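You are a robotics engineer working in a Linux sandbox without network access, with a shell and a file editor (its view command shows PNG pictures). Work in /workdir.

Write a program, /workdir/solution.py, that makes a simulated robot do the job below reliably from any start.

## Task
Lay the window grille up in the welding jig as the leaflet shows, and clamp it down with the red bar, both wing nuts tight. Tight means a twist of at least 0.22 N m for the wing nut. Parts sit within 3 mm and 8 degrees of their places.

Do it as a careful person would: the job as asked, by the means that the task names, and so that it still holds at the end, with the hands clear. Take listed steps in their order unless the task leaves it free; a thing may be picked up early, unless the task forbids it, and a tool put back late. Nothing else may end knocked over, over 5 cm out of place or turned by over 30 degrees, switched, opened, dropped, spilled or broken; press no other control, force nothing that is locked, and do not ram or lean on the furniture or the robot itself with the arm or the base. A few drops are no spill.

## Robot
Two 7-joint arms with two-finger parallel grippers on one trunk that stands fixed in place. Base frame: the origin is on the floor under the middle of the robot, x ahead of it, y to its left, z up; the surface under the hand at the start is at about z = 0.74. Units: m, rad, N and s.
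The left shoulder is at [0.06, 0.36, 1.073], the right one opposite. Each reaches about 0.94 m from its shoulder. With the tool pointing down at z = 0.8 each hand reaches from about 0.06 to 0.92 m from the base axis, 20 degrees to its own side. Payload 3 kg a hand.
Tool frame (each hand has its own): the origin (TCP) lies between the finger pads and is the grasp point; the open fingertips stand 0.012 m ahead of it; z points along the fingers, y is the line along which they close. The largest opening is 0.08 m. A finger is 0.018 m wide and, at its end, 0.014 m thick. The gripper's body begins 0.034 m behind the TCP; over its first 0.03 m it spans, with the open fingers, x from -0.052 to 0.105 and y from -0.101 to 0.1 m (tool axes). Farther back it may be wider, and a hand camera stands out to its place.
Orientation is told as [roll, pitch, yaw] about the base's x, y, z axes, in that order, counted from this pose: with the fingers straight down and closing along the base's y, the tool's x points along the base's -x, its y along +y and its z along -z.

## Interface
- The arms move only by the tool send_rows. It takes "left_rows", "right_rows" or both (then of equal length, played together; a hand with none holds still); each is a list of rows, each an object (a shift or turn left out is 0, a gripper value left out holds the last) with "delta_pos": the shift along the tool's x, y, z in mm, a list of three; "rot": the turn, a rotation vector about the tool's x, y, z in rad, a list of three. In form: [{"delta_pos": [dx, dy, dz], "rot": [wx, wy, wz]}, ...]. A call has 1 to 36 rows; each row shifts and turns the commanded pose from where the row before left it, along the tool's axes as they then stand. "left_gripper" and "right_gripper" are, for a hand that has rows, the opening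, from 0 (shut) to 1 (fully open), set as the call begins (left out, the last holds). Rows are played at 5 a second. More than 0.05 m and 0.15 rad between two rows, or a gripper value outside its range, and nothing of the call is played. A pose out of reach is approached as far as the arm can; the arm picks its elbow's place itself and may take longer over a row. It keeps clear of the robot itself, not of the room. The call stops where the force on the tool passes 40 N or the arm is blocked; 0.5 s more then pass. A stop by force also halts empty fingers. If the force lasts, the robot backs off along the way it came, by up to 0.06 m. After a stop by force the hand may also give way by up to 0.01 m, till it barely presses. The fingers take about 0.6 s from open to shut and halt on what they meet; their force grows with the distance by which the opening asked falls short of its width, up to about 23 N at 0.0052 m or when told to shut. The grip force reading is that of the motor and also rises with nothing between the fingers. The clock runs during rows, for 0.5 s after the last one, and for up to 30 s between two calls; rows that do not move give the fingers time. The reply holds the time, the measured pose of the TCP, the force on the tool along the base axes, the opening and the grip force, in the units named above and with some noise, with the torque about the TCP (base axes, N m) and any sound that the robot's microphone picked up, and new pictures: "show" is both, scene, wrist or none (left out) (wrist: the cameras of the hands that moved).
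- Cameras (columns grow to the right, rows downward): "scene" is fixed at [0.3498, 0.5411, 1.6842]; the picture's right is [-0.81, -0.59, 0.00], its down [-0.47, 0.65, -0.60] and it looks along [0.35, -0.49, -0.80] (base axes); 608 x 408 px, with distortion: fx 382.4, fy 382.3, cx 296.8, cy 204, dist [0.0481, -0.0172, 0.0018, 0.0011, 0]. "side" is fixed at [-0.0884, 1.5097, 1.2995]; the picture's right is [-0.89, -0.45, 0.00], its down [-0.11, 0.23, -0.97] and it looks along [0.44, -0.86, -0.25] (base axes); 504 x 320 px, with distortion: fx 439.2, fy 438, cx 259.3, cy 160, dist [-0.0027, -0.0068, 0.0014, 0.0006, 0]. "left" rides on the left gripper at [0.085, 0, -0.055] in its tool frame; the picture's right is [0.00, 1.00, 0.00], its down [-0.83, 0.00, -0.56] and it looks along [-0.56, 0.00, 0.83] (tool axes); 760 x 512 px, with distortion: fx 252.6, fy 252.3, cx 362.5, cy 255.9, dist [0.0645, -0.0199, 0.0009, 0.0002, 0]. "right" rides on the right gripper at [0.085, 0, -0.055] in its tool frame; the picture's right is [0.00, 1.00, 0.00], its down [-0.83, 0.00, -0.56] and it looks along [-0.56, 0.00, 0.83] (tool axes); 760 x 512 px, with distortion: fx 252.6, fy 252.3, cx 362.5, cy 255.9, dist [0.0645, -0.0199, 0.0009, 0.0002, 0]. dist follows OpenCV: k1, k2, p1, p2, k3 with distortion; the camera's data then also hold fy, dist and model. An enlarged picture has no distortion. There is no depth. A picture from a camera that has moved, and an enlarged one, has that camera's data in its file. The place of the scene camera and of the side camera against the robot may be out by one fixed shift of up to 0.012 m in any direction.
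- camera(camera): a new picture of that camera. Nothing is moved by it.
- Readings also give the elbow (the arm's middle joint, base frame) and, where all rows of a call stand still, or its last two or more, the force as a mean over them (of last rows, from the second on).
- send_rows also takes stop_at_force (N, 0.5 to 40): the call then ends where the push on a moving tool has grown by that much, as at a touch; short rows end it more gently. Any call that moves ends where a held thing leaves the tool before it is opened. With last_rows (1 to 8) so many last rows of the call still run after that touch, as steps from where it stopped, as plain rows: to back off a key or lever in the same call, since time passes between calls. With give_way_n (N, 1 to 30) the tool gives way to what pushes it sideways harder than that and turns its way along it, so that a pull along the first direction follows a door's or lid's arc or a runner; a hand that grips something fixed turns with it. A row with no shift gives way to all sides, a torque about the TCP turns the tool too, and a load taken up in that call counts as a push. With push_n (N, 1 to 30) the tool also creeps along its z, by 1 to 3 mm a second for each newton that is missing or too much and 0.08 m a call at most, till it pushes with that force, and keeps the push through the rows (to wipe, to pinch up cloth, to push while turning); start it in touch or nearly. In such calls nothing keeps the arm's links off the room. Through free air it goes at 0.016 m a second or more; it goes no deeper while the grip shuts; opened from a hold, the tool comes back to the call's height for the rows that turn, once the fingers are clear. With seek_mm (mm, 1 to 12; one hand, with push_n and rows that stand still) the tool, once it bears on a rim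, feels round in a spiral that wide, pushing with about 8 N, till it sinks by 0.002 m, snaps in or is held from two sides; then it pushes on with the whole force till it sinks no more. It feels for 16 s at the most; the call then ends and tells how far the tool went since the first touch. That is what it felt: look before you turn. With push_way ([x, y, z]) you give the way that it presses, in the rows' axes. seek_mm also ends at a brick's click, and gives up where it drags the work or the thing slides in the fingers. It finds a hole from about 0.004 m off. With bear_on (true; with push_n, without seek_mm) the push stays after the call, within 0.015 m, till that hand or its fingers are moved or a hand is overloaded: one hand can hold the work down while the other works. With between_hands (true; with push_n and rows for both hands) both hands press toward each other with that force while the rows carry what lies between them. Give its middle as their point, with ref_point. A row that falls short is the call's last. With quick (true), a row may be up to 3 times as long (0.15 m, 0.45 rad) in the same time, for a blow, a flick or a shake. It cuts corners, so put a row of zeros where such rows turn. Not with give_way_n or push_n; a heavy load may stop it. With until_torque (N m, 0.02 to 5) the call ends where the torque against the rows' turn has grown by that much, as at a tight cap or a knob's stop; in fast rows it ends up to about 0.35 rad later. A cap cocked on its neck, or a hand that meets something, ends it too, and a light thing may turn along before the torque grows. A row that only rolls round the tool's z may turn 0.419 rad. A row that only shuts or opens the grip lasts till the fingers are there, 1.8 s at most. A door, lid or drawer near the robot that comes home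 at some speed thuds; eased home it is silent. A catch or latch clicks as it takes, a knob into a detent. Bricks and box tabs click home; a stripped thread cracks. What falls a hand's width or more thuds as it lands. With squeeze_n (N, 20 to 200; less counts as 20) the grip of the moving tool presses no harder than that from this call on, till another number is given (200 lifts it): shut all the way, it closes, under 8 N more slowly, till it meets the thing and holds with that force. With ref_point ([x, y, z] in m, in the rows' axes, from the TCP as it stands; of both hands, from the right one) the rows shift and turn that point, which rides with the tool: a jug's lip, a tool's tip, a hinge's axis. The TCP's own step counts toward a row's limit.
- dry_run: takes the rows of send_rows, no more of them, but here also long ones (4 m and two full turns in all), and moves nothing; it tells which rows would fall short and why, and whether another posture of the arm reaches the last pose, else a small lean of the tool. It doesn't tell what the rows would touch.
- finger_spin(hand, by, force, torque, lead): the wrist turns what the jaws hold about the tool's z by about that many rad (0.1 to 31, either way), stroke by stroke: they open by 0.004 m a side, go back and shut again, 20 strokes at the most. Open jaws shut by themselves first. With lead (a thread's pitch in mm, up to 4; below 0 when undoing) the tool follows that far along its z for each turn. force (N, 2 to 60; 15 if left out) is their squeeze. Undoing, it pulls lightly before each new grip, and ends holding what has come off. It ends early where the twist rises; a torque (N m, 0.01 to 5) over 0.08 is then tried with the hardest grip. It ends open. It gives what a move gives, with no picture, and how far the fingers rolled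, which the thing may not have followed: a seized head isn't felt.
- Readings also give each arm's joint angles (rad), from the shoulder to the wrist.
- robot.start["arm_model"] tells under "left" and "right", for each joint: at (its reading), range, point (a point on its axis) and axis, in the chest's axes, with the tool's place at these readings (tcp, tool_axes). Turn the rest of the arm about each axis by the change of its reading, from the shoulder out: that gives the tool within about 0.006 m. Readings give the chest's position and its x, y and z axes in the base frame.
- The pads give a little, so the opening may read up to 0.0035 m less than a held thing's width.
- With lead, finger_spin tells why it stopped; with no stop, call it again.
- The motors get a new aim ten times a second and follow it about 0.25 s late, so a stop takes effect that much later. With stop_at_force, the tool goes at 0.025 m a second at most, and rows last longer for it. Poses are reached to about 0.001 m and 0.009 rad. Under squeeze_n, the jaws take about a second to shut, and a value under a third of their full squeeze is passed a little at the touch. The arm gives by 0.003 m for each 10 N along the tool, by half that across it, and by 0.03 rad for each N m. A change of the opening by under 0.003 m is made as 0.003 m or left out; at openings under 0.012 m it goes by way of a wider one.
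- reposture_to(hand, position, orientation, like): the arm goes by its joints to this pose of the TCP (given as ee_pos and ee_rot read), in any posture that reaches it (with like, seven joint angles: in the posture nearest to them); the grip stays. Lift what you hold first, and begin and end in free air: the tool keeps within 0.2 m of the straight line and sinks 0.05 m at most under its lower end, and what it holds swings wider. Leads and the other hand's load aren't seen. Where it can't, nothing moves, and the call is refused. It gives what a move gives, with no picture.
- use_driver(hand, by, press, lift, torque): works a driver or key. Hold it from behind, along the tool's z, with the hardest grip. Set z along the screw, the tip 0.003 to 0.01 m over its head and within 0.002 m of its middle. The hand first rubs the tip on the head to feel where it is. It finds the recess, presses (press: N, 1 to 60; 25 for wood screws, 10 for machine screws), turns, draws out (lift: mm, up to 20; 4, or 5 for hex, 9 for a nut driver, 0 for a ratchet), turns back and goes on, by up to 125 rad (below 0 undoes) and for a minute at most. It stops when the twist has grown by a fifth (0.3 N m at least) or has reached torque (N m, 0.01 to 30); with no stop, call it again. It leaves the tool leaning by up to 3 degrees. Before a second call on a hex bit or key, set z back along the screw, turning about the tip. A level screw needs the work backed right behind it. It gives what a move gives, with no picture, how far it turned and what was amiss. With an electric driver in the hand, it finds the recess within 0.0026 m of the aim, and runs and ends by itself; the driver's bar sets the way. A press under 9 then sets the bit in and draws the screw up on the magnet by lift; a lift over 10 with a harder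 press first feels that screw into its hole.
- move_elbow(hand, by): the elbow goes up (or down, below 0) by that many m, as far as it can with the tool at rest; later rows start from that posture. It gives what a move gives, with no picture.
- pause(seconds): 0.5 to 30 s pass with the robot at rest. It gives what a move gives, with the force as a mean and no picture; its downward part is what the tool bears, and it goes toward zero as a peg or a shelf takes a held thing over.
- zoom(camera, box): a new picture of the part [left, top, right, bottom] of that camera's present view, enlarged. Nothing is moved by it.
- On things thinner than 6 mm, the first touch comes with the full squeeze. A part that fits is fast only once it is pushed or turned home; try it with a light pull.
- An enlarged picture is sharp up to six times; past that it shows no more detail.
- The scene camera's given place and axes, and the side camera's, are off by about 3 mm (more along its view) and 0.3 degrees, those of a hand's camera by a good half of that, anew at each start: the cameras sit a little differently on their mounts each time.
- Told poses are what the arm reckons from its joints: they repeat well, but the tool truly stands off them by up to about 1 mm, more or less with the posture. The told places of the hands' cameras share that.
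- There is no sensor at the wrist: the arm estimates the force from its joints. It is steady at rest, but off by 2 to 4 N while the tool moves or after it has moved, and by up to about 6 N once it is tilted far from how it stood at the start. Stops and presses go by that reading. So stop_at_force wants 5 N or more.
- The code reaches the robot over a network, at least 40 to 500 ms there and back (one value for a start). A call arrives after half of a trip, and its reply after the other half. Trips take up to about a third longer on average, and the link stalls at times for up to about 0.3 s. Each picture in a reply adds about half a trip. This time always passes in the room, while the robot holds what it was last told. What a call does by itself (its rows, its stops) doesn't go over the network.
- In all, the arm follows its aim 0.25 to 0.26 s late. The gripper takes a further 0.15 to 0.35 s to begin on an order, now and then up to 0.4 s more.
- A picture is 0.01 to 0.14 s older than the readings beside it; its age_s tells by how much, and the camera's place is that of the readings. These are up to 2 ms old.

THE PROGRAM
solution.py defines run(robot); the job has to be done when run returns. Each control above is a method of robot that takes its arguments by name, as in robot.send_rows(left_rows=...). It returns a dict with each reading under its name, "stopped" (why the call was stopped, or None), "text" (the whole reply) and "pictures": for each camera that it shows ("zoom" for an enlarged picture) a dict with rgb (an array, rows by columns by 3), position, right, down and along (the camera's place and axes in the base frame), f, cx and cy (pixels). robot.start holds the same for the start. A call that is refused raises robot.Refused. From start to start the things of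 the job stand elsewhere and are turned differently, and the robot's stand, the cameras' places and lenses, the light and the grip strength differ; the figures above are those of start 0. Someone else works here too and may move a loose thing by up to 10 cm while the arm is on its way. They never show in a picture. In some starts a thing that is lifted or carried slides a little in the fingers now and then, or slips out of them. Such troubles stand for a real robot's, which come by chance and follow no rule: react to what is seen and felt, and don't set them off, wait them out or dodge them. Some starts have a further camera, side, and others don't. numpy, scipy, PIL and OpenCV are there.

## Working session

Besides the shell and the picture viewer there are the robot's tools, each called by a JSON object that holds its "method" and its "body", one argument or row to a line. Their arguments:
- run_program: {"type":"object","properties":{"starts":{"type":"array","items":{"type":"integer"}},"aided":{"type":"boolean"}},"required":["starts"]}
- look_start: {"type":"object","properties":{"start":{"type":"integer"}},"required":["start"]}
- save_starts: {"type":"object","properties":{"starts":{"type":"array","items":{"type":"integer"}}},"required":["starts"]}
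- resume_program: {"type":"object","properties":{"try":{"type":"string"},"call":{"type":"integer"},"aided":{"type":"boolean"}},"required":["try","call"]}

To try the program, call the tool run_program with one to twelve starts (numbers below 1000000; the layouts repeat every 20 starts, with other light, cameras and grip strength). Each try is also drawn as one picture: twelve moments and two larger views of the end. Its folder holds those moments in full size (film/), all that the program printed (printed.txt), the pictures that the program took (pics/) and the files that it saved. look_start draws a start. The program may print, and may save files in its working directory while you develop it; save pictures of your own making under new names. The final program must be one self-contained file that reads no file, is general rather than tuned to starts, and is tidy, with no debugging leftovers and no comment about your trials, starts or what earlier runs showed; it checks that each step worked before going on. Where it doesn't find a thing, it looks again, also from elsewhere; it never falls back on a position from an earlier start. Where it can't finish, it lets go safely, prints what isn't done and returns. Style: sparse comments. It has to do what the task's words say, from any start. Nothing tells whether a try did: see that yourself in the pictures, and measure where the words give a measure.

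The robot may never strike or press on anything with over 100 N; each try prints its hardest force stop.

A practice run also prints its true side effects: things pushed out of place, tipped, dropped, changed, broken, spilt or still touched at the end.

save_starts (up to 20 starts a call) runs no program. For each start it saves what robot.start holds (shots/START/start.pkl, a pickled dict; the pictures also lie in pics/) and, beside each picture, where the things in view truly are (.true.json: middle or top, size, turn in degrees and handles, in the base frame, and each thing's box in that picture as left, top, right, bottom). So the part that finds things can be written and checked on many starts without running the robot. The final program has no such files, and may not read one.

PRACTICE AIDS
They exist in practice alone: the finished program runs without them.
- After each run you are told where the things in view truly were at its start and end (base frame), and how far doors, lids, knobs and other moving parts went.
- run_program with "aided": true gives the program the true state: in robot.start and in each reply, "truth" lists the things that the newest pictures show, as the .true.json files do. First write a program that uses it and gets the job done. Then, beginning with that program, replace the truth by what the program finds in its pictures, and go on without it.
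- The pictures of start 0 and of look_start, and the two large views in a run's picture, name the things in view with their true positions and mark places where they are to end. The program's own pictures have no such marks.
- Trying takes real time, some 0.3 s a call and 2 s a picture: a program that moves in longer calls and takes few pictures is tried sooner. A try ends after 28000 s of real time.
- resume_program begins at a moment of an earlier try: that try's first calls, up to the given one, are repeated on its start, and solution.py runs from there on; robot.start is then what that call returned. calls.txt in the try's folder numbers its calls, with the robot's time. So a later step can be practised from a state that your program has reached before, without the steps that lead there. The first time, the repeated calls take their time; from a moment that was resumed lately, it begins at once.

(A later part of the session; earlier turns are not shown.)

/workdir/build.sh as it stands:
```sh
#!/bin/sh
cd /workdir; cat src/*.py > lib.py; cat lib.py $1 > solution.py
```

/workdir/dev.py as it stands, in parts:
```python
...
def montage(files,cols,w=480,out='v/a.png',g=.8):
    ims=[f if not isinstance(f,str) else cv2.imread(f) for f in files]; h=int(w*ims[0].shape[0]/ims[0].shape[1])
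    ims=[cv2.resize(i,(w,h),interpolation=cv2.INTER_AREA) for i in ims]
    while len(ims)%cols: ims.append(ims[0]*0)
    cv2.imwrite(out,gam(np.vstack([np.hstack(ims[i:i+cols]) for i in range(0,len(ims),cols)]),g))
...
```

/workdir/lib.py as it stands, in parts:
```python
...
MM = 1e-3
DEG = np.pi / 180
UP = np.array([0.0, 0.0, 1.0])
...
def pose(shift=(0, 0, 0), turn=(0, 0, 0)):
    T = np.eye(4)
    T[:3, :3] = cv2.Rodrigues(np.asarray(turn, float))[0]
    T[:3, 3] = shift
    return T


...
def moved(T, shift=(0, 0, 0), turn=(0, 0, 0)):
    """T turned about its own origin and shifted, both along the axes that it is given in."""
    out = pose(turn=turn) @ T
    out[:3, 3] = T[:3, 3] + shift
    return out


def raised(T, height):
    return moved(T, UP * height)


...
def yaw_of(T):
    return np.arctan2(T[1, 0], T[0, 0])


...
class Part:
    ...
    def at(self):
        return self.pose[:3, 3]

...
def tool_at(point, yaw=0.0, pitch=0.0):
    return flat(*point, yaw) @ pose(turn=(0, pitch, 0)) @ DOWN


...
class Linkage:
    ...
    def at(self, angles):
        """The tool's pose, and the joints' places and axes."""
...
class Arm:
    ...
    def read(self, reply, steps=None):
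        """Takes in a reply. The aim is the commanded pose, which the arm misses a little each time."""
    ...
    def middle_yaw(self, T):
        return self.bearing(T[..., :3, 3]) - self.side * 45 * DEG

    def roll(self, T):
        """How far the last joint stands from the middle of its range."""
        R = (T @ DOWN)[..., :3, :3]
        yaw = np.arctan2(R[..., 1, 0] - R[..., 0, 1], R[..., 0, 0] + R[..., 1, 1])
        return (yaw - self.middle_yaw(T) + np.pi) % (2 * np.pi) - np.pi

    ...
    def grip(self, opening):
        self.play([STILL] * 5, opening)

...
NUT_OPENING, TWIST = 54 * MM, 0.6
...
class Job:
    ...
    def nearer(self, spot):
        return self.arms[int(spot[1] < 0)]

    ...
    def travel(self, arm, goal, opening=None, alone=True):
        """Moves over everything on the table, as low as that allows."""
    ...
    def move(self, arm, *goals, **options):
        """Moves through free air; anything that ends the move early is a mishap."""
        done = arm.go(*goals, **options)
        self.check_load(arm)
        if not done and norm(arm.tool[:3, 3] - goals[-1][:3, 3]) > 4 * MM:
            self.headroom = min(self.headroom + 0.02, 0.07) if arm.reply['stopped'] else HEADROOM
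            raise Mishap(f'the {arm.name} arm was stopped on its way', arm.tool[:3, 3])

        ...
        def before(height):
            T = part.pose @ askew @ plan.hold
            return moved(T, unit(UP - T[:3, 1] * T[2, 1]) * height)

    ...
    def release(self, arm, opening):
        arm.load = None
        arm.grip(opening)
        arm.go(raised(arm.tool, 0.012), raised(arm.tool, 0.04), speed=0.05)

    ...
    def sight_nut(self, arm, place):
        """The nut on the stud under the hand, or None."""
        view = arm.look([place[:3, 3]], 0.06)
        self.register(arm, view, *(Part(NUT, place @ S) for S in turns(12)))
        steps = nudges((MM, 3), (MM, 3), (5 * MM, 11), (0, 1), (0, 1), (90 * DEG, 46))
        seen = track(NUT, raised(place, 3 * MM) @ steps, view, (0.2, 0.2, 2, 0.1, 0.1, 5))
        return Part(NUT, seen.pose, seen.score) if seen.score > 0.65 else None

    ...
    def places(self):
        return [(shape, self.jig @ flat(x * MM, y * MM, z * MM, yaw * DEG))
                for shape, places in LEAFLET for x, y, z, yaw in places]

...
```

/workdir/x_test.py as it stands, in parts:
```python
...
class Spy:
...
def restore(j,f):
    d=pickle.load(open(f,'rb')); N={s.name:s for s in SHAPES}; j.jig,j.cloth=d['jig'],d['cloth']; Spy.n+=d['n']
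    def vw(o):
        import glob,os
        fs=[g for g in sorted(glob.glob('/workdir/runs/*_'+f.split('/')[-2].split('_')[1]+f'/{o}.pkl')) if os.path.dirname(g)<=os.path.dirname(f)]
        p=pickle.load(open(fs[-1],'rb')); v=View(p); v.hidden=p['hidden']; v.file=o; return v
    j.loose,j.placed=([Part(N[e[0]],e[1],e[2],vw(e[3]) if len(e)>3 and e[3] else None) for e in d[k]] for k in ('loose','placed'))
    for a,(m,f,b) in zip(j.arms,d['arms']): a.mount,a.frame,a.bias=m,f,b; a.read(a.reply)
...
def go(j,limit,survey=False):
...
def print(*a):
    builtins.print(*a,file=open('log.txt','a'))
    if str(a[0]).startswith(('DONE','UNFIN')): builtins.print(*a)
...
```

{"method": "run_program", "body": {
  "starts": [133,134,135,136,137,139,142]
}}

```text
start 133: the program ran to its end; ended at 1289 s after 461 calls; force stops 0; side effects: none; picture: runs/033_start133/film.png
truly, at the start (base frame, m): long rail middle [0.718, 0.425, 0.746], turned 92.0 degrees; long rail middle [0.725, 0.337, 0.756], turned -90.0 degrees; plain bar middle [0.725, 0.229, 0.756], turned -90.0 degrees; plain bar middle [0.789, 0.27, 0.756], turned -92.0 degrees; twisted bar middle [0.725, 0.157, 0.756], turned -90.0 degrees; twisted bar middle [0.725, 0.193, 0.756], turned -90.0 degrees; iron scroll middle [0.823, -0.235, 0.756], turned -90.0 degrees; iron scroll middle [0.823, -0.321, 0.756], turned -90.0 degrees; iron scroll middle [0.888, -0.423, 0.755], turned 126.0 degrees; iron scroll middle [0.709, -0.235, 0.756], turned -90.0 degrees; iron ring middle [0.71, -0.332, 0.756], turned 84.0 degrees; iron ring middle [0.757, -0.461, 0.754], turned 84.0 degrees; brass diamond middle [0.467, -0.148, 0.746], turned -63.0 degrees; brass spear tip middle [0.606,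 -0.355, 0.756], turned -177.0 degrees; brass spear tip middle [0.551, -0.304, 0.75], turned 41.0 degrees; clamp bar middle [0.725, 0.377, 0.754], turned -90.0 degrees
truly, at the end (base frame, m): long rail middle [0.616, -0.025, 0.762], turned 0.0 degrees; long rail middle [0.797, -0.025, 0.762], turned 180.0 degrees; plain bar middle [0.706, 0.079, 0.762], turned -90.0 degrees; plain bar middle [0.706, -0.129, 0.762], turned -90.0 degrees; twisted bar middle [0.707, 0.01, 0.762], turned -90.0 degrees; twisted bar middle [0.707, -0.06, 0.762], turned -90.0 degrees; iron scroll middle [0.748, 0.044, 0.762], turned -90.0 degrees; iron scroll middle [0.749, -0.094, 0.762], turned 90.0 degrees; iron scroll middle [0.665, 0.044, 0.762], turned -90.0 degrees; iron scroll middle [0.664, -0.095, 0.762], turned 90.0 degrees; iron ring middle [0.762, -0.025, 0.762], turned 46.0 degrees; iron ring middle [0.65, -0.024, 0.762], turned -9.0 degrees; brass diamond middle [0.706, -0.025, 0.762], turned -90.0 degrees; brass spear tip middle [0.823, -0.06, 0.762], turned -91.0 degrees; brass spear tip middle [0.823, 0.01, 0.762], turned -89.0 degrees; clamp bar middle [0.707, -0.024, 0.772], turned 180.0 degrees
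DONE 461 mishaps 1 elbow 0.171 cpu 98

start 134: the program ran to its end; ended at 1185 s after 446 calls; force stops 0; side effects: none; picture: runs/033_start134/film.png
truly, at the start (base frame, m): long rail middle [0.675, 0.401, 0.756], turned -90.0 degrees; long rail middle [0.675, 0.437, 0.756], turned -90.0 degrees; plain bar middle [0.675, 0.329, 0.756], turned -90.0 degrees; plain bar middle [0.773, 0.368, 0.756], turned 88.0 degrees; twisted bar middle [0.675, 0.257, 0.756], turned -90.0 degrees; twisted bar middle [0.675, 0.293, 0.756], turned -90.0 degrees; iron scroll middle [0.773, -0.135, 0.756], turned -90.0 degrees; iron scroll middle [0.773, -0.221, 0.756], turned -90.0 degrees; iron scroll middle [0.826, -0.321, 0.756], turned -179.0 degrees; iron scroll middle [0.659, -0.135, 0.756], turned -90.0 degrees; iron ring middle [0.664, -0.213, 0.756], turned 85.0 degrees; iron ring middle [0.712, -0.346, 0.756], turned -146.0 degrees; brass diamond middle [0.356, -0.209, 0.746], turned -180.0 degrees; brass spear tip middle [0.581, -0.161, 0.756], turned 140.0 degrees; brass spear tip middle [0.56, -0.343, 0.756], turned -142.0 degrees; clamp bar middle [0.675, 0.477, 0.754], turned -90.0 degrees
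truly, at the end (base frame, m): long rail middle [0.747, 0.075, 0.762], turned -180.0 degrees; long rail middle [0.566, 0.075, 0.762], turned -180.0 degrees; plain bar middle [0.656, 0.179, 0.762], turned -90.0 degrees; plain bar middle [0.656, -0.028, 0.762], turned 90.0 degrees; twisted bar middle [0.657, 0.04, 0.762], turned -90.0 degrees; twisted bar middle [0.657, 0.11, 0.762], turned -90.0 degrees; iron scroll middle [0.699, 0.145, 0.762], turned -90.0 degrees; iron scroll middle [0.615, 0.006, 0.762], turned 90.0 degrees; iron scroll middle [0.699, 0.006, 0.762], turned 90.0 degrees; iron scroll middle [0.614, 0.145, 0.762], turned -90.0 degrees; iron ring middle [0.6, 0.076, 0.762], turned 36.0 degrees; iron ring middle [0.713, 0.075, 0.762], turned 168.0 degrees; brass diamond middle [0.656, 0.075, 0.762], turned -180.0 degrees; brass spear tip middle [0.774, 0.04, 0.762], turned -90.0 degrees; brass spear tip middle [0.774, 0.11, 0.762], turned -90.0 degrees; clamp bar middle [0.657, 0.075, 0.772], turned 180.0 degrees
DONE 446 mishaps 3 elbow 0.149 cpu 78

start 135: the program ran to its end; ended at 1259 s after 442 calls; force stops 0; side effects: none; picture: runs/033_start135/film.png
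truly, at the start (base frame, m): long rail middle [0.725, 0.251, 0.756], turned -90.0 degrees; long rail middle [0.725, 0.287, 0.756], turned -90.0 degrees; plain bar middle [0.725, 0.179, 0.756], turned -90.0 degrees; plain bar middle [0.725, 0.215, 0.756], turned -90.0 degrees; twisted bar middle [0.725, 0.107, 0.756], turned -90.0 degrees; twisted bar middle [0.725, 0.143, 0.756], turned -90.0 degrees; iron scroll middle [0.823, -0.285, 0.756], turned -90.0 degrees; iron scroll middle [0.851, -0.367, 0.756], turned -88.0 degrees; iron scroll middle [0.834, -0.469, 0.756], turned 157.0 degrees; iron scroll middle [0.719, -0.273, 0.756], turned 87.0 degrees; iron ring middle [0.723, -0.371, 0.756], turned -90.0 degrees; iron ring middle [0.737, -0.452, 0.756], turned 129.0 degrees; brass diamond middle [0.622, -0.438, 0.756], turned -51.0 degrees; brass spear tip middle [0.426, -0.456, 0.746], turned 33.0 degrees; brass spear tip middle [0.517, -0.413, 0.746], turned -62.0 degrees; clamp bar middle [0.725, 0.327, 0.754], turned -90.0 degrees
truly, at the end (base frame, m): long rail middle [0.616, -0.075, 0.762], turned 180.0 degrees; long rail middle [0.797, -0.075, 0.762], turned 180.0 degrees; plain bar middle [0.706, 0.029, 0.762], turned -90.0 degrees; plain bar middle [0.707, -0.179, 0.762], turned 90.0 degrees; twisted bar middle [0.707, -0.04, 0.762], turned -90.0 degrees; twisted bar middle [0.707, -0.11, 0.762], turned 90.0 degrees; iron scroll middle [0.664, -0.006, 0.762], turned -90.0 degrees; iron scroll middle [0.749, -0.006, 0.762], turned -90.0 degrees; iron scroll middle [0.665, -0.145, 0.762], turned 90.0 degrees; iron scroll middle [0.749, -0.144, 0.762], turned 90.0 degrees; iron ring middle [0.651, -0.076, 0.762], turned -131.0 degrees; iron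 ring middle [0.763, -0.075, 0.762], turned 90.0 degrees; brass diamond middle [0.707, -0.076, 0.762], turned 0.0 degrees; brass spear tip middle [0.823, -0.11, 0.762], turned -90.0 degrees; brass spear tip middle [0.823, -0.041, 0.762], turned -91.0 degrees; clamp bar middle [0.707, -0.075, 0.772], turned 180.0 degrees
DONE 442 mishaps 0 elbow 0.232 cpu 85

start 136: the program ran to its end; ended at 1354 s after 487 calls; force stops 0; side effects: none; picture: runs/033_start136/film.png
truly, at the start (base frame, m): long rail middle [0.775, 0.351, 0.756], turned -90.0 degrees; long rail middle [0.775, 0.387, 0.756], turned -90.0 degrees; plain bar middle [0.775, 0.279, 0.756], turned -90.0 degrees; plain bar middle [0.867, 0.313, 0.756], turned 93.0 degrees; twisted bar middle [0.775, 0.207, 0.756], turned -90.0 degrees; twisted bar middle [0.775, 0.243, 0.756], turned -90.0 degrees; iron scroll middle [0.873, -0.185, 0.756], turned -90.0 degrees; iron scroll middle [0.925, -0.271, 0.756], turned -96.0 degrees; iron scroll middle [0.895, -0.382, 0.756], turned 134.0 degrees; iron scroll middle [0.759, -0.185, 0.756], turned -90.0 degrees; iron ring middle [0.773, -0.271, 0.756], turned -90.0 degrees; iron ring middle [0.773, -0.357, 0.756], turned -90.0 degrees; brass diamond middle [0.486, -0.257, 0.746], turned -122.0 degrees; brass spear tip middle [0.692, -0.284, 0.756], turned -52.0 degrees; brass spear tip middle [0.608, -0.174, 0.752], turned -22.0 degrees; clamp bar middle [0.775, 0.427, 0.754], turned -90.0 degrees
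truly, at the end (base frame, m): long rail middle [0.847, 0.025, 0.762], turned -180.0 degrees; long rail middle [0.665, 0.025, 0.762], turned -180.0 degrees; plain bar middle [0.757, -0.079, 0.762], turned -90.0 degrees; plain bar middle [0.755, 0.129, 0.762], turned -90.0 degrees; twisted bar middle [0.757, 0.06, 0.762], turned -90.0 degrees; twisted bar middle [0.757, -0.01, 0.762], turned -90.0 degrees; iron scroll middle [0.714, -0.044, 0.762], turned 90.0 degrees; iron scroll middle [0.714, 0.094, 0.762], turned -90.0 degrees; iron scroll middle [0.797, 0.095, 0.762], turned -90.0 degrees; iron scroll middle [0.799, -0.044, 0.762], turned 90.0 degrees; iron ring middle [0.813, 0.025, 0.762], turned -152.0 degrees; iron ring middle [0.699, 0.025, 0.762], turned -126.0 degrees; brass diamond middle [0.756, 0.025, 0.762], turned -180.0 degrees; brass spear tip middle [0.874, -0.009, 0.762], turned -90.0 degrees; brass spear tip middle [0.874, 0.06, 0.762], turned -91.0 degrees; clamp bar middle [0.756, 0.026, 0.772], turned -180.0 degrees
DONE 487 mishaps 2 elbow 0.174 cpu 95

start 137: the program ran to its end; ended at 1255 s after 462 calls; force stops 0; side effects: none; picture: runs/033_start137/film.png
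truly, at the start (base frame, m): long rail middle [0.675, 0.301, 0.756], turned -90.0 degrees; long rail middle [0.675, 0.337, 0.756], turned -90.0 degrees; plain bar middle [0.675, 0.229, 0.756], turned -90.0 degrees; plain bar middle [0.675, 0.265, 0.756], turned -90.0 degrees; twisted bar middle [0.675, 0.157, 0.756], turned -90.0 degrees; twisted bar middle [0.675, 0.193, 0.756], turned -90.0 degrees; iron scroll middle [0.773, -0.235, 0.756], turned -90.0 degrees; iron scroll middle [0.849, -0.315, 0.753], turned -94.0 degrees; iron scroll middle [0.843, -0.455, 0.752], turned -22.0 degrees; iron scroll middle [0.659, -0.235, 0.756], turned -90.0 degrees; iron ring middle [0.719, -0.313, 0.756], turned -98.0 degrees; iron ring middle [0.673, -0.407, 0.756], turned -90.0 degrees; brass diamond middle [0.365, -0.253, 0.746], turned -58.0 degrees; brass spear tip middle [0.559, -0.345, 0.756], turned 65.0 degrees; brass spear tip middle [0.447, -0.192, 0.746], turned 81.0 degrees; clamp bar middle [0.675, 0.377, 0.754], turned -90.0 degrees
truly, at the end (base frame, m): long rail middle [0.566, -0.025, 0.762], turned 180.0 degrees; long rail middle [0.747, -0.025, 0.762], turned -180.0 degrees; plain bar middle [0.656, 0.079, 0.762], turned -90.0 degrees; plain bar middle [0.656, -0.129, 0.762], turned -90.0 degrees; twisted bar middle [0.657, -0.06, 0.762], turned 90.0 degrees; twisted bar middle [0.657, 0.01, 0.762], turned -90.0 degrees; iron scroll middle [0.614, -0.094, 0.762], turned 90.0 degrees; iron scroll middle [0.614, 0.044, 0.762], turned -90.0 degrees; iron scroll middle [0.699, 0.044, 0.762], turned -90.0 degrees; iron scroll middle [0.699, -0.094, 0.762], turned 90.0 degrees; iron ring middle [0.6, -0.026, 0.762], turned -150.0 degrees; iron ring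 middle [0.713, -0.025, 0.762], turned -132.0 degrees; brass diamond middle [0.657, -0.025, 0.762], turned -90.0 degrees; brass spear tip middle [0.773, 0.009, 0.762], turned -90.0 degrees; brass spear tip middle [0.774, -0.059, 0.762], turned -90.0 degrees; clamp bar middle [0.657, -0.025, 0.772], turned 180.0 degrees
DONE 462 mishaps 2 elbow 0.208 cpu 98

start 139: the program ran to its end; ended at 1507 s after 488 calls; force stops 0; side effects: none; picture: runs/033_start139/film.png
truly, at the start (base frame, m): long rail middle [0.725, 0.401, 0.756], turned -90.0 degrees; long rail middle [0.725, 0.437, 0.756], turned -90.0 degrees; plain bar middle [0.725, 0.329, 0.756], turned -90.0 degrees; plain bar middle [0.725, 0.365, 0.756], turned -90.0 degrees; twisted bar middle [0.725, 0.257, 0.756], turned -90.0 degrees; twisted bar middle [0.725, 0.293, 0.756], turned -90.0 degrees; iron scroll middle [0.823, -0.135, 0.756], turned -90.0 degrees; iron scroll middle [0.823, -0.221, 0.756], turned -90.0 degrees; iron scroll middle [0.803, -0.365, 0.754], turned 5.0 degrees; iron scroll middle [0.709, -0.135, 0.756], turned -90.0 degrees; iron ring middle [0.723, -0.221, 0.756], turned -90.0 degrees; iron ring middle [0.704, -0.316, 0.756], turned 5.0 degrees; brass diamond middle [0.415, -0.083, 0.746], turned -89.0 degrees; brass spear tip middle [0.436, -0.254, 0.746], turned -171.0 degrees; brass spear tip middle [0.515, -0.057, 0.746], turned 20.0 degrees; clamp bar middle [0.725, 0.477, 0.754], turned -90.0 degrees
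truly, at the end (base frame, m): long rail middle [0.616, 0.075, 0.762], turned -180.0 degrees; long rail middle [0.798, 0.075, 0.762], turned -180.0 degrees; plain bar middle [0.707, -0.029, 0.762], turned -90.0 degrees; plain bar middle [0.706, 0.178, 0.762], turned -90.0 degrees; twisted bar middle [0.707, 0.11, 0.762], turned -90.0 degrees; twisted bar middle [0.707, 0.04, 0.762], turned -90.0 degrees; iron scroll middle [0.665, 0.144, 0.762], turned -90.0 degrees; iron scroll middle [0.664, 0.005, 0.762], turned 91.0 degrees; iron scroll middle [0.749, 0.006, 0.762], turned 90.0 degrees; iron scroll middle [0.749, 0.144, 0.762], turned -90.0 degrees; iron ring middle [0.764, 0.075, 0.762], turned -138.0 degrees; iron ring middle [0.65, 0.075, 0.762], turned -38.0 degrees; brass diamond middle [0.707, 0.076, 0.762], turned 0.0 degrees; brass spear tip middle [0.824, 0.11, 0.762], turned -90.0 degrees; brass spear tip middle [0.825, 0.041, 0.762], turned -89.0 degrees; clamp bar middle [0.707, 0.076, 0.772], turned 180.0 degrees
DONE 488 mishaps 5 elbow 0.125 cpu 119

start 142: the program ran to its end; ended at 1591 s after 554 calls; force stops 0; side effects: none; picture: runs/033_start142/film.png
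truly, at the start (base frame, m): long rail middle [0.674, 0.431, 0.746], turned -89.0 degrees; long rail middle [0.687, 0.318, 0.756], turned -89.0 degrees; plain bar middle [0.725, 0.229, 0.756], turned -90.0 degrees; plain bar middle [0.725, 0.265, 0.756], turned -90.0 degrees; twisted bar middle [0.725, 0.157, 0.756], turned -90.0 degrees; twisted bar middle [0.725, 0.193, 0.756], turned -90.0 degrees; iron scroll middle [0.823, -0.235, 0.756], turned -90.0 degrees; iron scroll middle [0.889, -0.33, 0.755], turned 29.0 degrees; iron scroll middle [0.811, -0.442, 0.756], turned 15.0 degrees; iron scroll middle [0.709, -0.235, 0.756], turned -90.0 degrees; iron ring middle [0.703, -0.329, 0.756], turned 85.0 degrees; iron ring middle [0.723, -0.407, 0.756], turned -90.0 degrees; brass diamond middle [0.529, -0.153, 0.746], turned -16.0 degrees; brass spear tip middle [0.483, -0.353, 0.746], turned -150.0 degrees; brass spear tip middle [0.44, -0.156, 0.746], turned -19.0 degrees; clamp bar middle [0.725, 0.377, 0.754], turned -90.0 degrees
truly, at the end (base frame, m): long rail middle [0.616, -0.024, 0.762], turned 180.0 degrees; long rail middle [0.797, -0.025, 0.762], turned 180.0 degrees; plain bar middle [0.707, 0.079, 0.762], turned -90.0 degrees; plain bar middle [0.707, -0.129, 0.762], turned -90.0 degrees; twisted bar middle [0.707, 0.01, 0.762], turned -90.0 degrees; twisted bar middle [0.707, -0.06, 0.762], turned -90.0 degrees; iron scroll middle [0.749, 0.044, 0.762], turned -91.0 degrees; iron scroll middle [0.664, 0.045, 0.762], turned -90.0 degrees; iron scroll middle [0.749, -0.095, 0.762], turned 90.0 degrees; iron scroll middle [0.665, -0.095, 0.762], turned 90.0 degrees; iron ring middle [0.65, -0.025, 0.762], turned 52.0 degrees; iron ring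 middle [0.763, -0.024, 0.762], turned -132.0 degrees; brass diamond middle [0.707, -0.025, 0.762], turned 0.0 degrees; brass spear tip middle [0.824, -0.059, 0.762], turned -90.0 degrees; brass spear tip middle [0.825, 0.01, 0.762], turned -90.0 degrees; clamp bar middle [0.707, -0.025, 0.772], turned 180.0 degrees
DONE 554 mishaps 7 elbow 0.201 cpu 115
```

```bash
cd /workdir; mkdir -p bak/src033; cp src/*.py bak/src033; for r in runs/033_start*; do echo "== $r" $(grep -o "mem[0-9]*" $r/log.txt | tail -1); grep -n "trying again" $r/log.txt | cut -c1-100; done; ls runs/033_start142/film
```

```text
== runs/033_start133 mem429
19:the long rail needs another grip; trying again
== runs/033_start134 mem425
43:the plain bar is not where it was; trying again
156:the spear tip slipped out of the fingers; trying again
192:the clamp bar slipped out of the fingers; trying again
== runs/033_start135 mem423
== runs/033_start136 mem432
57:the twisted bar slipped out of the fingers; trying again
174:the spear tip slipped out of the fingers; trying again
== runs/033_start137 mem455
55:the twisted bar is not where it was; trying again
117:the scroll slipped out of the fingers; trying again
== runs/033_start139 mem459
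21:the long rail slipped out of the fingers; trying again
63:the twisted bar is not where it was; trying again
101:the scroll needs another grip; trying again
226:the wing nut needs another grip; trying again
234:the wing nut needs another grip; trying again
== runs/033_start142 mem464
21:the long rail needs another grip; trying again
24:the long rail needs another grip; trying again
125:the scroll is not where it was; trying again
184:the spear tip is not seen in its place; trying again
190:the spear tip needs another grip; trying again
222:the spear tip does not sit in its place; trying again
231:the spear tip does not lie in the fingers as it should; trying again
00_0s.png
01_47s.png
02_108s.png
03_167s.png
04_233s.png
05_327s.png
06_515s.png
07_719s.png
08_893s.png
09_1047s.png
10_1389s.png
11_1591s.png
```

View /workdir/runs/033_start142/film.png

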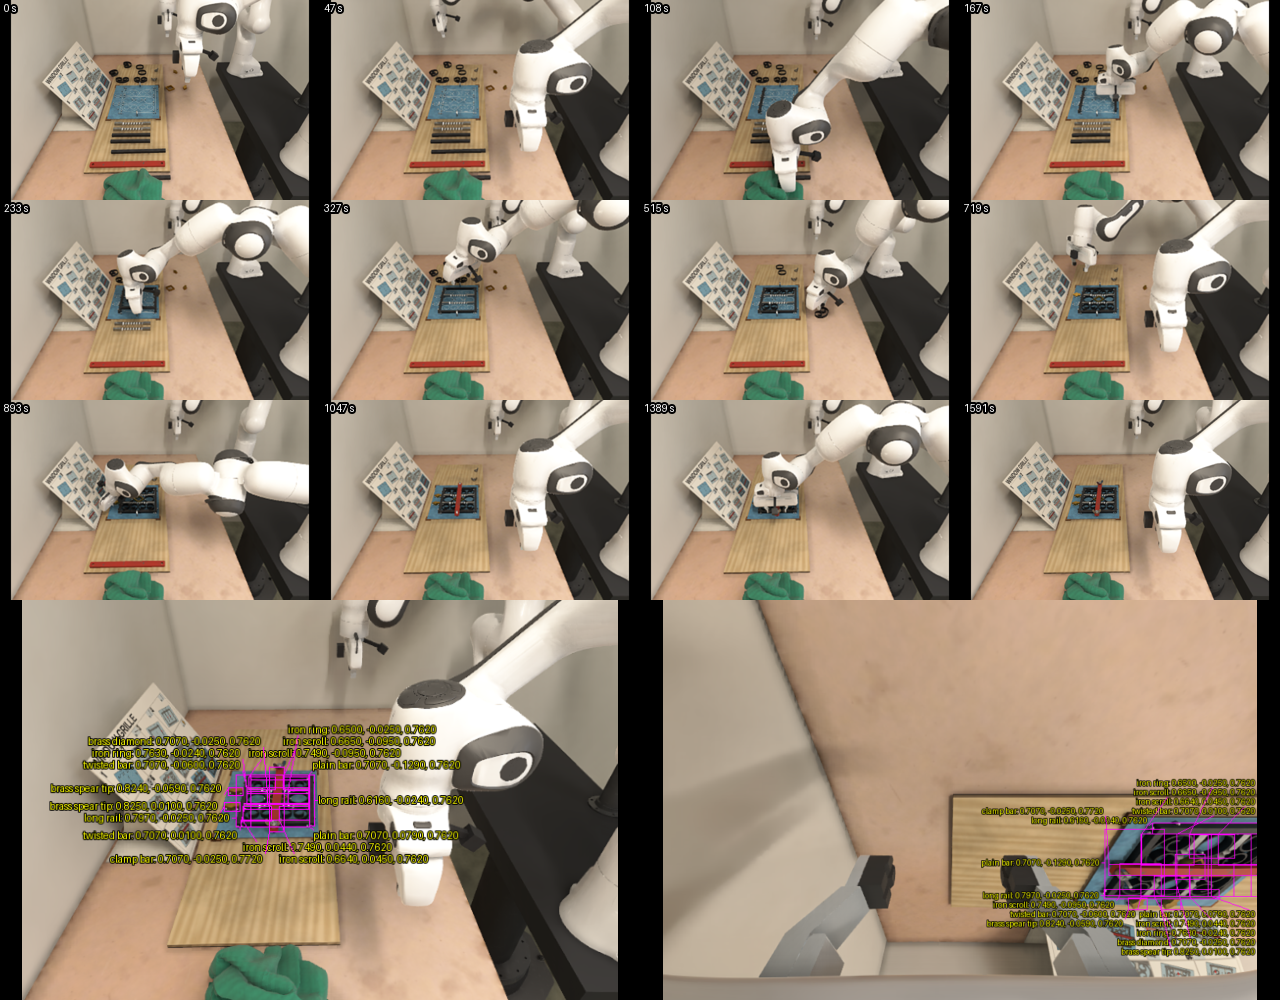

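```bash
cd /workdir; r=runs/033_start142; n=$(grep -m1 "== tighten" $r/log.txt | cut -d' ' -f1 | tr -d '#'); sed -n '/== tighten/,$p' $r/log.txt | cut -c1-200; awk -v n=$n '$1>n' $r/full.txt | grep -i "torque" | sed 's/\[[^]]*\] \[[^]]*\] stopped/ stopped/' | cut -c1-260; ls $r/pics | tail -4; ls runs/00[1-5]*/ | head -60
```

```text
#482 == tighten
  #484 track 0.95 [-0.8  0.  -1.3][-0.  0.  1.]
  #487 grip 17.9
  #491 track 0.89 [ 0.  -1.  -2.4][ -0.   -0.  -27.9]
  #494 grip 17.9
    #495 ! ['stopped in row 24 (left hand): the torque grew by the amount asked']
  #498 track 0.96 [-0.  -0.9 -2.9][-0.  -0.  15.2]
  #501 grip 17.9
    #502 ! ['stopped in row 8 (left hand): the torque grew by the amount asked']
  #505 track 0.91 [-0.  -0.9 -3.8][-0.  -0.   7.4]
  #508 grip 17.9
    #509 ! ['stopped in row 7 (left hand): the torque grew by the amount asked']
  #512 track 0.91 [-0.  -1.  -3.8][-0.  -0.   3.5]
  #515 grip 17.9
    #516 ! ['stopped in row 7 (left hand): the torque grew by the amount asked']
  #519 track 0.93 [-0.  -1.  -3.8][-0.  -0.   3.2]
#519 == tighten
  #522 track 0.94 [ 0.   0.8 -2.7][  0.    0.  -42.8]
  #525 grip 18.2
  #529 track 0.94 [-0.   0.1 -2.5][ -0.   -0.  -55.1]
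  #532 grip 18.2
    #533 ! ['stopped in row 19 (right hand): the torque grew by the amount asked']
  #536 track 0.91 [-0.   0.2 -2.9][-0.  -0.  28.2]
  #539 grip 17.9
    #540 ! ['stopped in row 6 (right hand): the torque grew by the amount asked']
  #543 track 0.90 [-0.   0.2 -2.9][-0.  -0.  28.2]
#543 == tighten
  #546 track 0.93 [-0.9 -0.  -2.4][-0.   0.   2.6]
  #549 grip 17.9
    #550 ! ['stopped in row 7 (left hand): the torque grew by the amount asked']
  #553 track 0.92 [-0.1 -1.  -3.6][ 0. -0.  3.]
DONE 554 mishaps 7 elbow 0.201 cpu 115
495 send_rows l 1435.3 [0.7069, 0.105, 0.7908] [0.0, 0.003, 2.808] [-2.7, -2.4, -0.8] [0.27, 0.29, 0.36] 0.0182  stopped in row 24 (left hand): the torque grew by the amount asked; the commanded pose is now the measured one
502 send_rows l 1455.2 [0.7062, 0.1053, 0.7901] [-0.004, -0.002, -0.408] [-2.9, 0.3, 1.5] [-0.07, 0.15, 0.06] 0.0176  stopped in row 8 (left hand): the torque grew by the amount asked; the commanded pose is now the measured one
509 send_rows l 1470.5 [0.7063, 0.1054, 0.7907] [-0.002, -0.004, -0.501] [-3.9, -0.2, 0.1] [0.06, 0.05, 0.2] 0.0179  stopped in row 7 (left hand): the torque grew by the amount asked; the commanded pose is now the measured one
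516 send_rows l 1486.2 [0.7068, 0.1051, 0.7906] [-0.005, -0.002, -0.564] [-1.5, -0.4, 1.8] [-0.11, 0.35, 0.49] 0.0182  stopped in row 7 (left hand): the torque grew by the amount asked; the commanded pose is now the measured one
533 send_rows r 1540.7 [0.7069, -0.1548, 0.7893] [-0.002, -0.005, -0.122] [-4.4, -2.8, -0.1] [0.32, -0.12, 0.49] 0.0182  stopped in row 19 (right hand): the torque grew by the amount asked; the commanded pose is now the measured one
540 send_rows r 1556.3 [0.707, -0.1549, 0.7905] [0.0, -0.002, -0.113] [-0.8, -0.4, 0.0] [0.1, 0.17, 0.37] 0.0182  stopped in row 6 (right hand): the torque grew by the amount asked; the commanded pose is now the measured one
550 send_rows l 1581.4 [0.7069, 0.1053, 0.7916] [-0.004, 0.0, -0.562] [-1.7, -1.6, 0.5] [0.31, -0.06, 0.39] 0.0182  stopped in row 7 (left hand): the torque grew by the amount asked; the commanded pose is now the measured one
605_zoom.json
605_zoom.png
612_zoom.json
612_zoom.png
runs/002_start6/:
calls.txt
film
film.png
jig.pkl
jig.png
jigz.pkl
jigz.png
leaf.pkl
leaf.png
leaf2.pkl
leaf2.png
leaf3_0.pkl
leaf3_0.png
pics
printed.txt
scene.pkl
scene.png
solution.py

runs/003_start6/:
calls.txt
film
film.png
jig.pkl
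jig.png
jig2.pkl
jig2.png
jigz.pkl
jigz.png
jigz2.pkl
jigz2.png
leaf2.pkl
leaf2.png
leaf3.pkl
leaf3.png
leaf_0.pkl
leaf_0.png
leaf_1.pkl
leaf_1.png
leaf_2.pkl
leaf_2.png
leaf_3.pkl
leaf_3.png
leaf_4.pkl
leaf_4.png
leaf_5.pkl
leaf_5.png
parts.pkl
parts.png
parts2.pkl
parts2.png
partsz.pkl
partsz.png
partsz2.pkl
partsz2.png
pics
printed.txt
solution.py
```

```bash
cd /workdir; cat > nuts.py <<'EOF'
import re,sys,glob,numpy as np
free=[];fin=[]
for r in sorted(g for a in sys.argv[1:] for g in glob.glob(f'runs/{a}_start*')):
    log=open(r+'/log.txt').read()
    if '== tighten' not in log: continue
    full={int(l.split()[0]):l for l in open(r+'/full.txt')}
    out=[]
    for seg in log.split('== tighten')[1:]:
        ns=[int(n)+1 for n in re.findall(r'#(\d+) grip',seg)]
        tz=[(eval(re.findall(r'\[[^]]*\]',full[n])[3])[2],'torque' in full[n]) for n in ns]
        free+=[t for t,s in tz if not s]; fin.append(tz[-1][0])
        tr=[[float(x) for x in re.findall(r'-?\d+\.\d*',l)] for l in seg.split('\n') if 'track' in l]
        out.append(f'{len(ns)} strokes Tz {tz[-1][0]:.2f} z{tr[-1][3]+3:.1f} dyaw {tr[-1][-1]-tr[-2][-1]:.1f}')
    print(r[5:],' | '.join(out))
print('free',np.mean(free),np.std(free),len(free),'final',np.mean(fin),np.std(fin))
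EOF
python nuts.py 030 032 033
```

```text
030_start104 3 strokes Tz 0.08 z0.1 dyaw -1.7 | 3 strokes Tz 0.70 z0.9 dyaw -0.3 | 1 strokes Tz 0.19 z0.2 dyaw -0.5
030_start105 3 strokes Tz -0.02 z-1.5 dyaw -1.7 | 3 strokes Tz 0.52 z1.8 dyaw -0.2 | 1 strokes Tz 0.21 z-1.6 dyaw 0.2
030_start108 5 strokes Tz 0.33 z1.0 dyaw -1.3 | 3 strokes Tz 0.27 z0.4 dyaw -0.5 | 1 strokes Tz 0.31 z1.1 dyaw -0.7
030_start111 4 strokes Tz 0.12 z-1.2 dyaw -0.3 | 3 strokes Tz 0.42 z0.1 dyaw 0.0 | 1 strokes Tz 0.21 z-1.1 dyaw 0.8
032_start120 3 strokes Tz 0.09 z1.4 dyaw -2.4 | 3 strokes Tz 0.68 z1.4 dyaw -0.1 | 1 strokes Tz 0.45 z1.5 dyaw -0.7
032_start121 3 strokes Tz 0.09 z1.9 dyaw -1.3 | 3 strokes Tz 0.12 z0.4 dyaw -0.2 | 1 strokes Tz 0.27 z2.0 dyaw -0.5
032_start126 4 strokes Tz 0.26 z0.5 dyaw -0.8 | 3 strokes Tz 0.15 z0.7 dyaw -0.1 | 2 strokes Tz 0.29 z1.7 dyaw -2.4
032_start127 4 strokes Tz -0.08 z1.0 dyaw -1.2 | 3 strokes Tz 0.34 z0.1 dyaw 0.0 | 1 strokes Tz -0.01 z1.0 dyaw -0.2
032_start129 3 strokes Tz 0.25 z0.3 dyaw -0.2 | 3 strokes Tz 0.44 z0.6 dyaw -0.1 | 1 strokes Tz 0.29 z0.5 dyaw -0.3
033_start133 3 strokes Tz 0.27 z1.2 dyaw -2.2 | 3 strokes Tz 0.52 z-1.1 dyaw 0.0 | 2 strokes Tz 0.58 z1.4 dyaw -0.2
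033_start134 3 strokes Tz -0.09 z-1.0 dyaw -1.1 | 3 strokes Tz 0.32 z2.1 dyaw 0.0 | 1 strokes Tz 0.33 z1.1 dyaw -1.6
033_start135 4 strokes Tz 0.13 z0.3 dyaw -1.9 | 3 strokes Tz 0.35 z1.8 dyaw 0.0 | 1 strokes Tz 0.43 z-0.6 dyaw -0.2
033_start136 3 strokes Tz 0.15 z-1.8 dyaw -0.1 | 3 strokes Tz 0.21 z-0.3 dyaw 0.1 | 1 strokes Tz 0.28 z-1.8 dyaw 0.3
033_start137 4 strokes Tz 0.20 z1.1 dyaw -1.0 | 3 strokes Tz 0.32 z-0.9 dyaw 0.0 | 1 strokes Tz 0.18 z1.9 dyaw 0.2
033_start139 3 strokes Tz 0.08 z-0.5 dyaw -1.8 | 3 strokes Tz 0.18 z-1.8 dyaw 0.5 | 1 strokes Tz 0.44 z-0.4 dyaw 0.2
033_start142 5 strokes Tz 0.49 z-0.8 dyaw -0.3 | 3 strokes Tz 0.37 z0.1 dyaw 0.0 | 1 strokes Tz 0.39 z-0.6 dyaw 0.4
free 0.07527777777777778 0.12074965173888383 36 final 0.27291666666666664 0.17645771841687427
```

```bash
cd /workdir; python - <<'EOF'
from dev import *
montage([cv2.imread(f'runs/003_start6/leaf_{i}.png') for i in range(6)],3,520,g=1)
EOF
```

```text
(no output)
```

View /workdir/v/a.png

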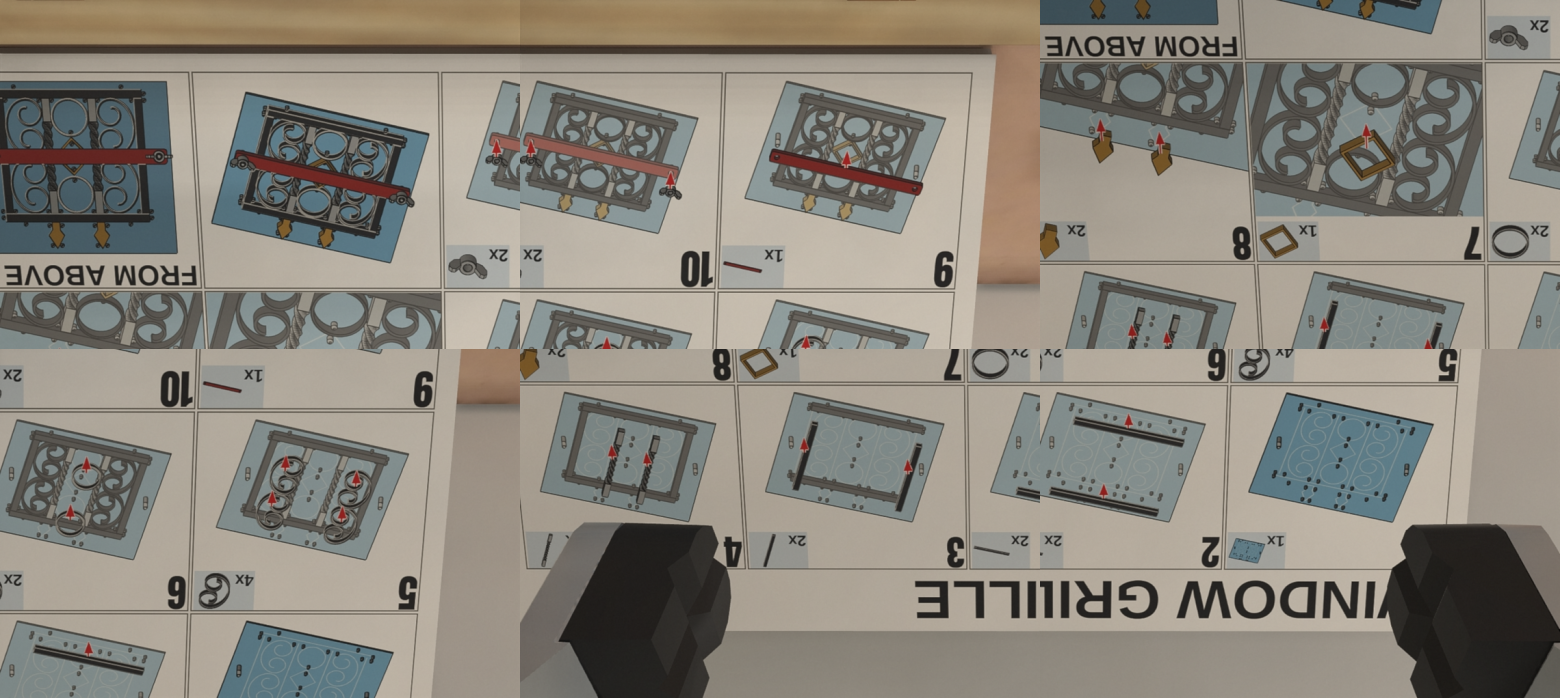

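```bash
cd /workdir; cat mk.sh; ls runs/033_start135/state*; cat > x_twist.py <<'EOF'
def run(robot):
    j=Job(Spy(robot)); restore(j,'/workdir/runs/033_start135/STATE')
    for a in j.arms: a.border=j.jig[1,3]-.2*a.side
    for shape,place in j.places()[-2:]:
        arm=j.nearer(place[:3,3]-j.jig[:3,3])
        j.travel(arm, tool_at(place[:3, 3] + UP * 0.05, arm.middle_yaw(place)), NUT_OPENING)
        nut=j.sight_nut(arm,place)
        def tz(): return np.mean([robot.pause(seconds=.5)[arm.name+'_torque'][2] for _ in range(8)])
        for level in (.3,.45):
            point = np.r_[place[:2, 3], max(nut.at[2], place[2, 3]) + 8.5 * MM]
            start = max((tool_at(point, yaw_of(nut.pose) + k * np.pi) for k in (0, 1)),key=lambda T: arm.roll(T) * (arm.roll(T) < 145 * DEG) - 9 * (arm.roll(T) >= 145 * DEG))
            j.move(arm, raised(start, 0.03)); arm.go(start, speed=0.025, stop_at_force=10); t0=(tz()+tz())/2; arm.grip(0); out=[]
            for deg in [8,16,22]+list(range(26,60,2)):
                arm.go(moved(start,turn=-UP*deg*DEG)); t=tz()-t0; out.append(f'{deg}:{t:.2f}/w{arm.width*1e3:.1f}')
                if t>level: break
            j.release(arm,NUT_OPENING); before,nut=nut,j.sight_nut(arm,place)
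            builtins.print(arm.name,f'{t0:.2f}',*out,'nut turned',round(float(np.arcsin(nut.pose[:3,0]@before.pose[:3,1])/DEG),1))
EOF
s=$(ls runs/033_start135 | grep state | sort -V | tail -1); sed "s/STATE/$s/" x_twist.py | cat x_dev.py - > x_test.py; sh build.sh x_test.py
```

```text
#!/bin/sh
# mk.sh LIMIT [RUN CALL] [extra statement]
cd /workdir
if [ -z "$2" ]; then echo "def run(robot): go(Job(Spy(robot)),$1,True)" | cat x_dev.py - > x_test.py
else echo "def run(robot): j=Job(Spy(robot)); restore(j,'/workdir/runs/$2/state$3.pkl'); ${4:-pass}; go(j,$1)" | cat x_dev.py - > x_test.py; fi
sh build.sh x_test.py; python -c "import solution"
runs/033_start135/state114.pkl
runs/033_start135/state131.pkl
runs/033_start135/state148.pkl
runs/033_start135/state167.pkl
runs/033_start135/state17.pkl
runs/033_start135/state187.pkl
runs/033_start135/state203.pkl
runs/033_start135/state221.pkl
runs/033_start135/state245.pkl
runs/033_start135/state264.pkl
runs/033_start135/state282.pkl
runs/033_start135/state299.pkl
runs/033_start135/state322.pkl
runs/033_start135/state341.pkl
runs/033_start135/state359.pkl
runs/033_start135/state376.pkl
runs/033_start135/state407.pkl
runs/033_start135/state431.pkl
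runs/033_start135/state47.pkl
runs/033_start135/state64.pkl
runs/033_start135/state96.pkl
```

{"method": "resume_program", "body": {
  "try": "033_start135",
  "call": 442
}}

```text
start 135: the program ran to its end; ended at 1841 s after 464 calls; force stops 0; side effects: none; picture: runs/034_start135/film.png
truly, at the start (base frame, m): long rail middle [0.725, 0.251, 0.756], turned -90.0 degrees; long rail middle [0.725, 0.287, 0.756], turned -90.0 degrees; plain bar middle [0.725, 0.179, 0.756], turned -90.0 degrees; plain bar middle [0.725, 0.215, 0.756], turned -90.0 degrees; twisted bar middle [0.725, 0.107, 0.756], turned -90.0 degrees; twisted bar middle [0.725, 0.143, 0.756], turned -90.0 degrees; iron scroll middle [0.823, -0.285, 0.756], turned -90.0 degrees; iron scroll middle [0.851, -0.367, 0.756], turned -88.0 degrees; iron scroll middle [0.834, -0.469, 0.756], turned 157.0 degrees; iron scroll middle [0.719, -0.273, 0.756], turned 87.0 degrees; iron ring middle [0.723, -0.371, 0.756], turned -90.0 degrees; iron ring middle [0.737, -0.452, 0.756], turned 129.0 degrees; brass diamond middle [0.622, -0.438, 0.756], turned -51.0 degrees; brass spear tip middle [0.426, -0.456, 0.746], turned 33.0 degrees; brass spear tip middle [0.517, -0.413, 0.746], turned -62.0 degrees; clamp bar middle [0.725, 0.327, 0.754], turned -90.0 degrees
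truly, at the end (base frame, m): long rail middle [0.615, -0.078, 0.762], turned -180.0 degrees; long rail middle [0.796, -0.077, 0.762], turned -180.0 degrees; plain bar middle [0.705, 0.026, 0.762], turned -90.0 degrees; plain bar middle [0.706, -0.182, 0.762], turned 90.0 degrees; twisted bar middle [0.706, -0.043, 0.762], turned -90.0 degrees; twisted bar middle [0.706, -0.113, 0.762], turned 90.0 degrees; iron scroll middle [0.663, -0.008, 0.762], turned -90.0 degrees; iron scroll middle [0.748, -0.008, 0.762], turned -90.0 degrees; iron scroll middle [0.664, -0.147, 0.762], turned 90.0 degrees; iron scroll middle [0.748, -0.147, 0.762], turned 90.0 degrees; iron ring middle [0.65, -0.078, 0.762], turned -131.0 degrees; iron ring middle [0.762, -0.078, 0.762], turned 90.0 degrees; brass diamond middle [0.706, -0.078, 0.762], turned 0.0 degrees; brass spear tip middle [0.822, -0.113, 0.762], turned -90.0 degrees; brass spear tip middle [0.822, -0.044, 0.762], turned -91.0 degrees; clamp bar middle [0.705, -0.078, 0.772], turned 180.0 degrees
right 0.02 8:-0.24/w18.0 16:-0.23/w17.4 22:-0.00/w16.8 26:0.08/w17.1 28:0.14/w17.1 30:-0.01/w17.4 32:-0.00/w17.7 34:-0.05/w17.7 36:0.04/w18.0 38:0.33/w18.3 nut turned -0.4
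right -0.05 8:-0.02/w17.7 16:-0.12/w17.1 22:0.08/w16.8 26:0.23/w17.1 28:0.26/w17.1 30:0.13/w17.4 32:-0.01/w17.4 34:0.06/w17.7 36:0.28/w18.0 38:0.52/w18.3 nut turned 0.0
left 0.09 8:-0.05/w18.0 16:-0.14/w17.4 22:-0.04/w16.8 26:0.22/w17.1 28:0.10/w17.1 30:0.12/w17.4 32:0.07/w17.7 34:0.04/w17.7 36:0.15/w18.0 38:0.30/w18.3 40:0.41/w18.6 nut turned -2.5
left 0.05 8:0.01/w17.7 16:-0.09/w17.1 22:0.12/w16.8 26:0.19/w17.1 28:0.17/w17.1 30:0.18/w17.4 32:0.20/w17.4 34:0.21/w17.7 36:0.36/w18.0 38:0.50/w18.3 nut turned -0.5
```

```bash
cd /workdir; sed -i 's/for level in (.3,.45):/for level in (.4,.6,.8,1.1,1.5):/; s/for deg in \[8,16,22\]+list(range(26,60,2)):/for deg in [30]+list(range(32,110,2)):/; s/arm.go(moved(start,turn=-UP\*deg\*DEG))/arm.play([pose(turn=(0,0,2*DEG))]*(15 if deg==30 else 1)+[STILL]*2)/; s/range(8)/range(3)/' x_twist.py; sed "s/STATE/state431.pkl/" x_twist.py | cat x_dev.py - > x_test.py; sh build.sh x_test.py
```

```text
(no output)
```

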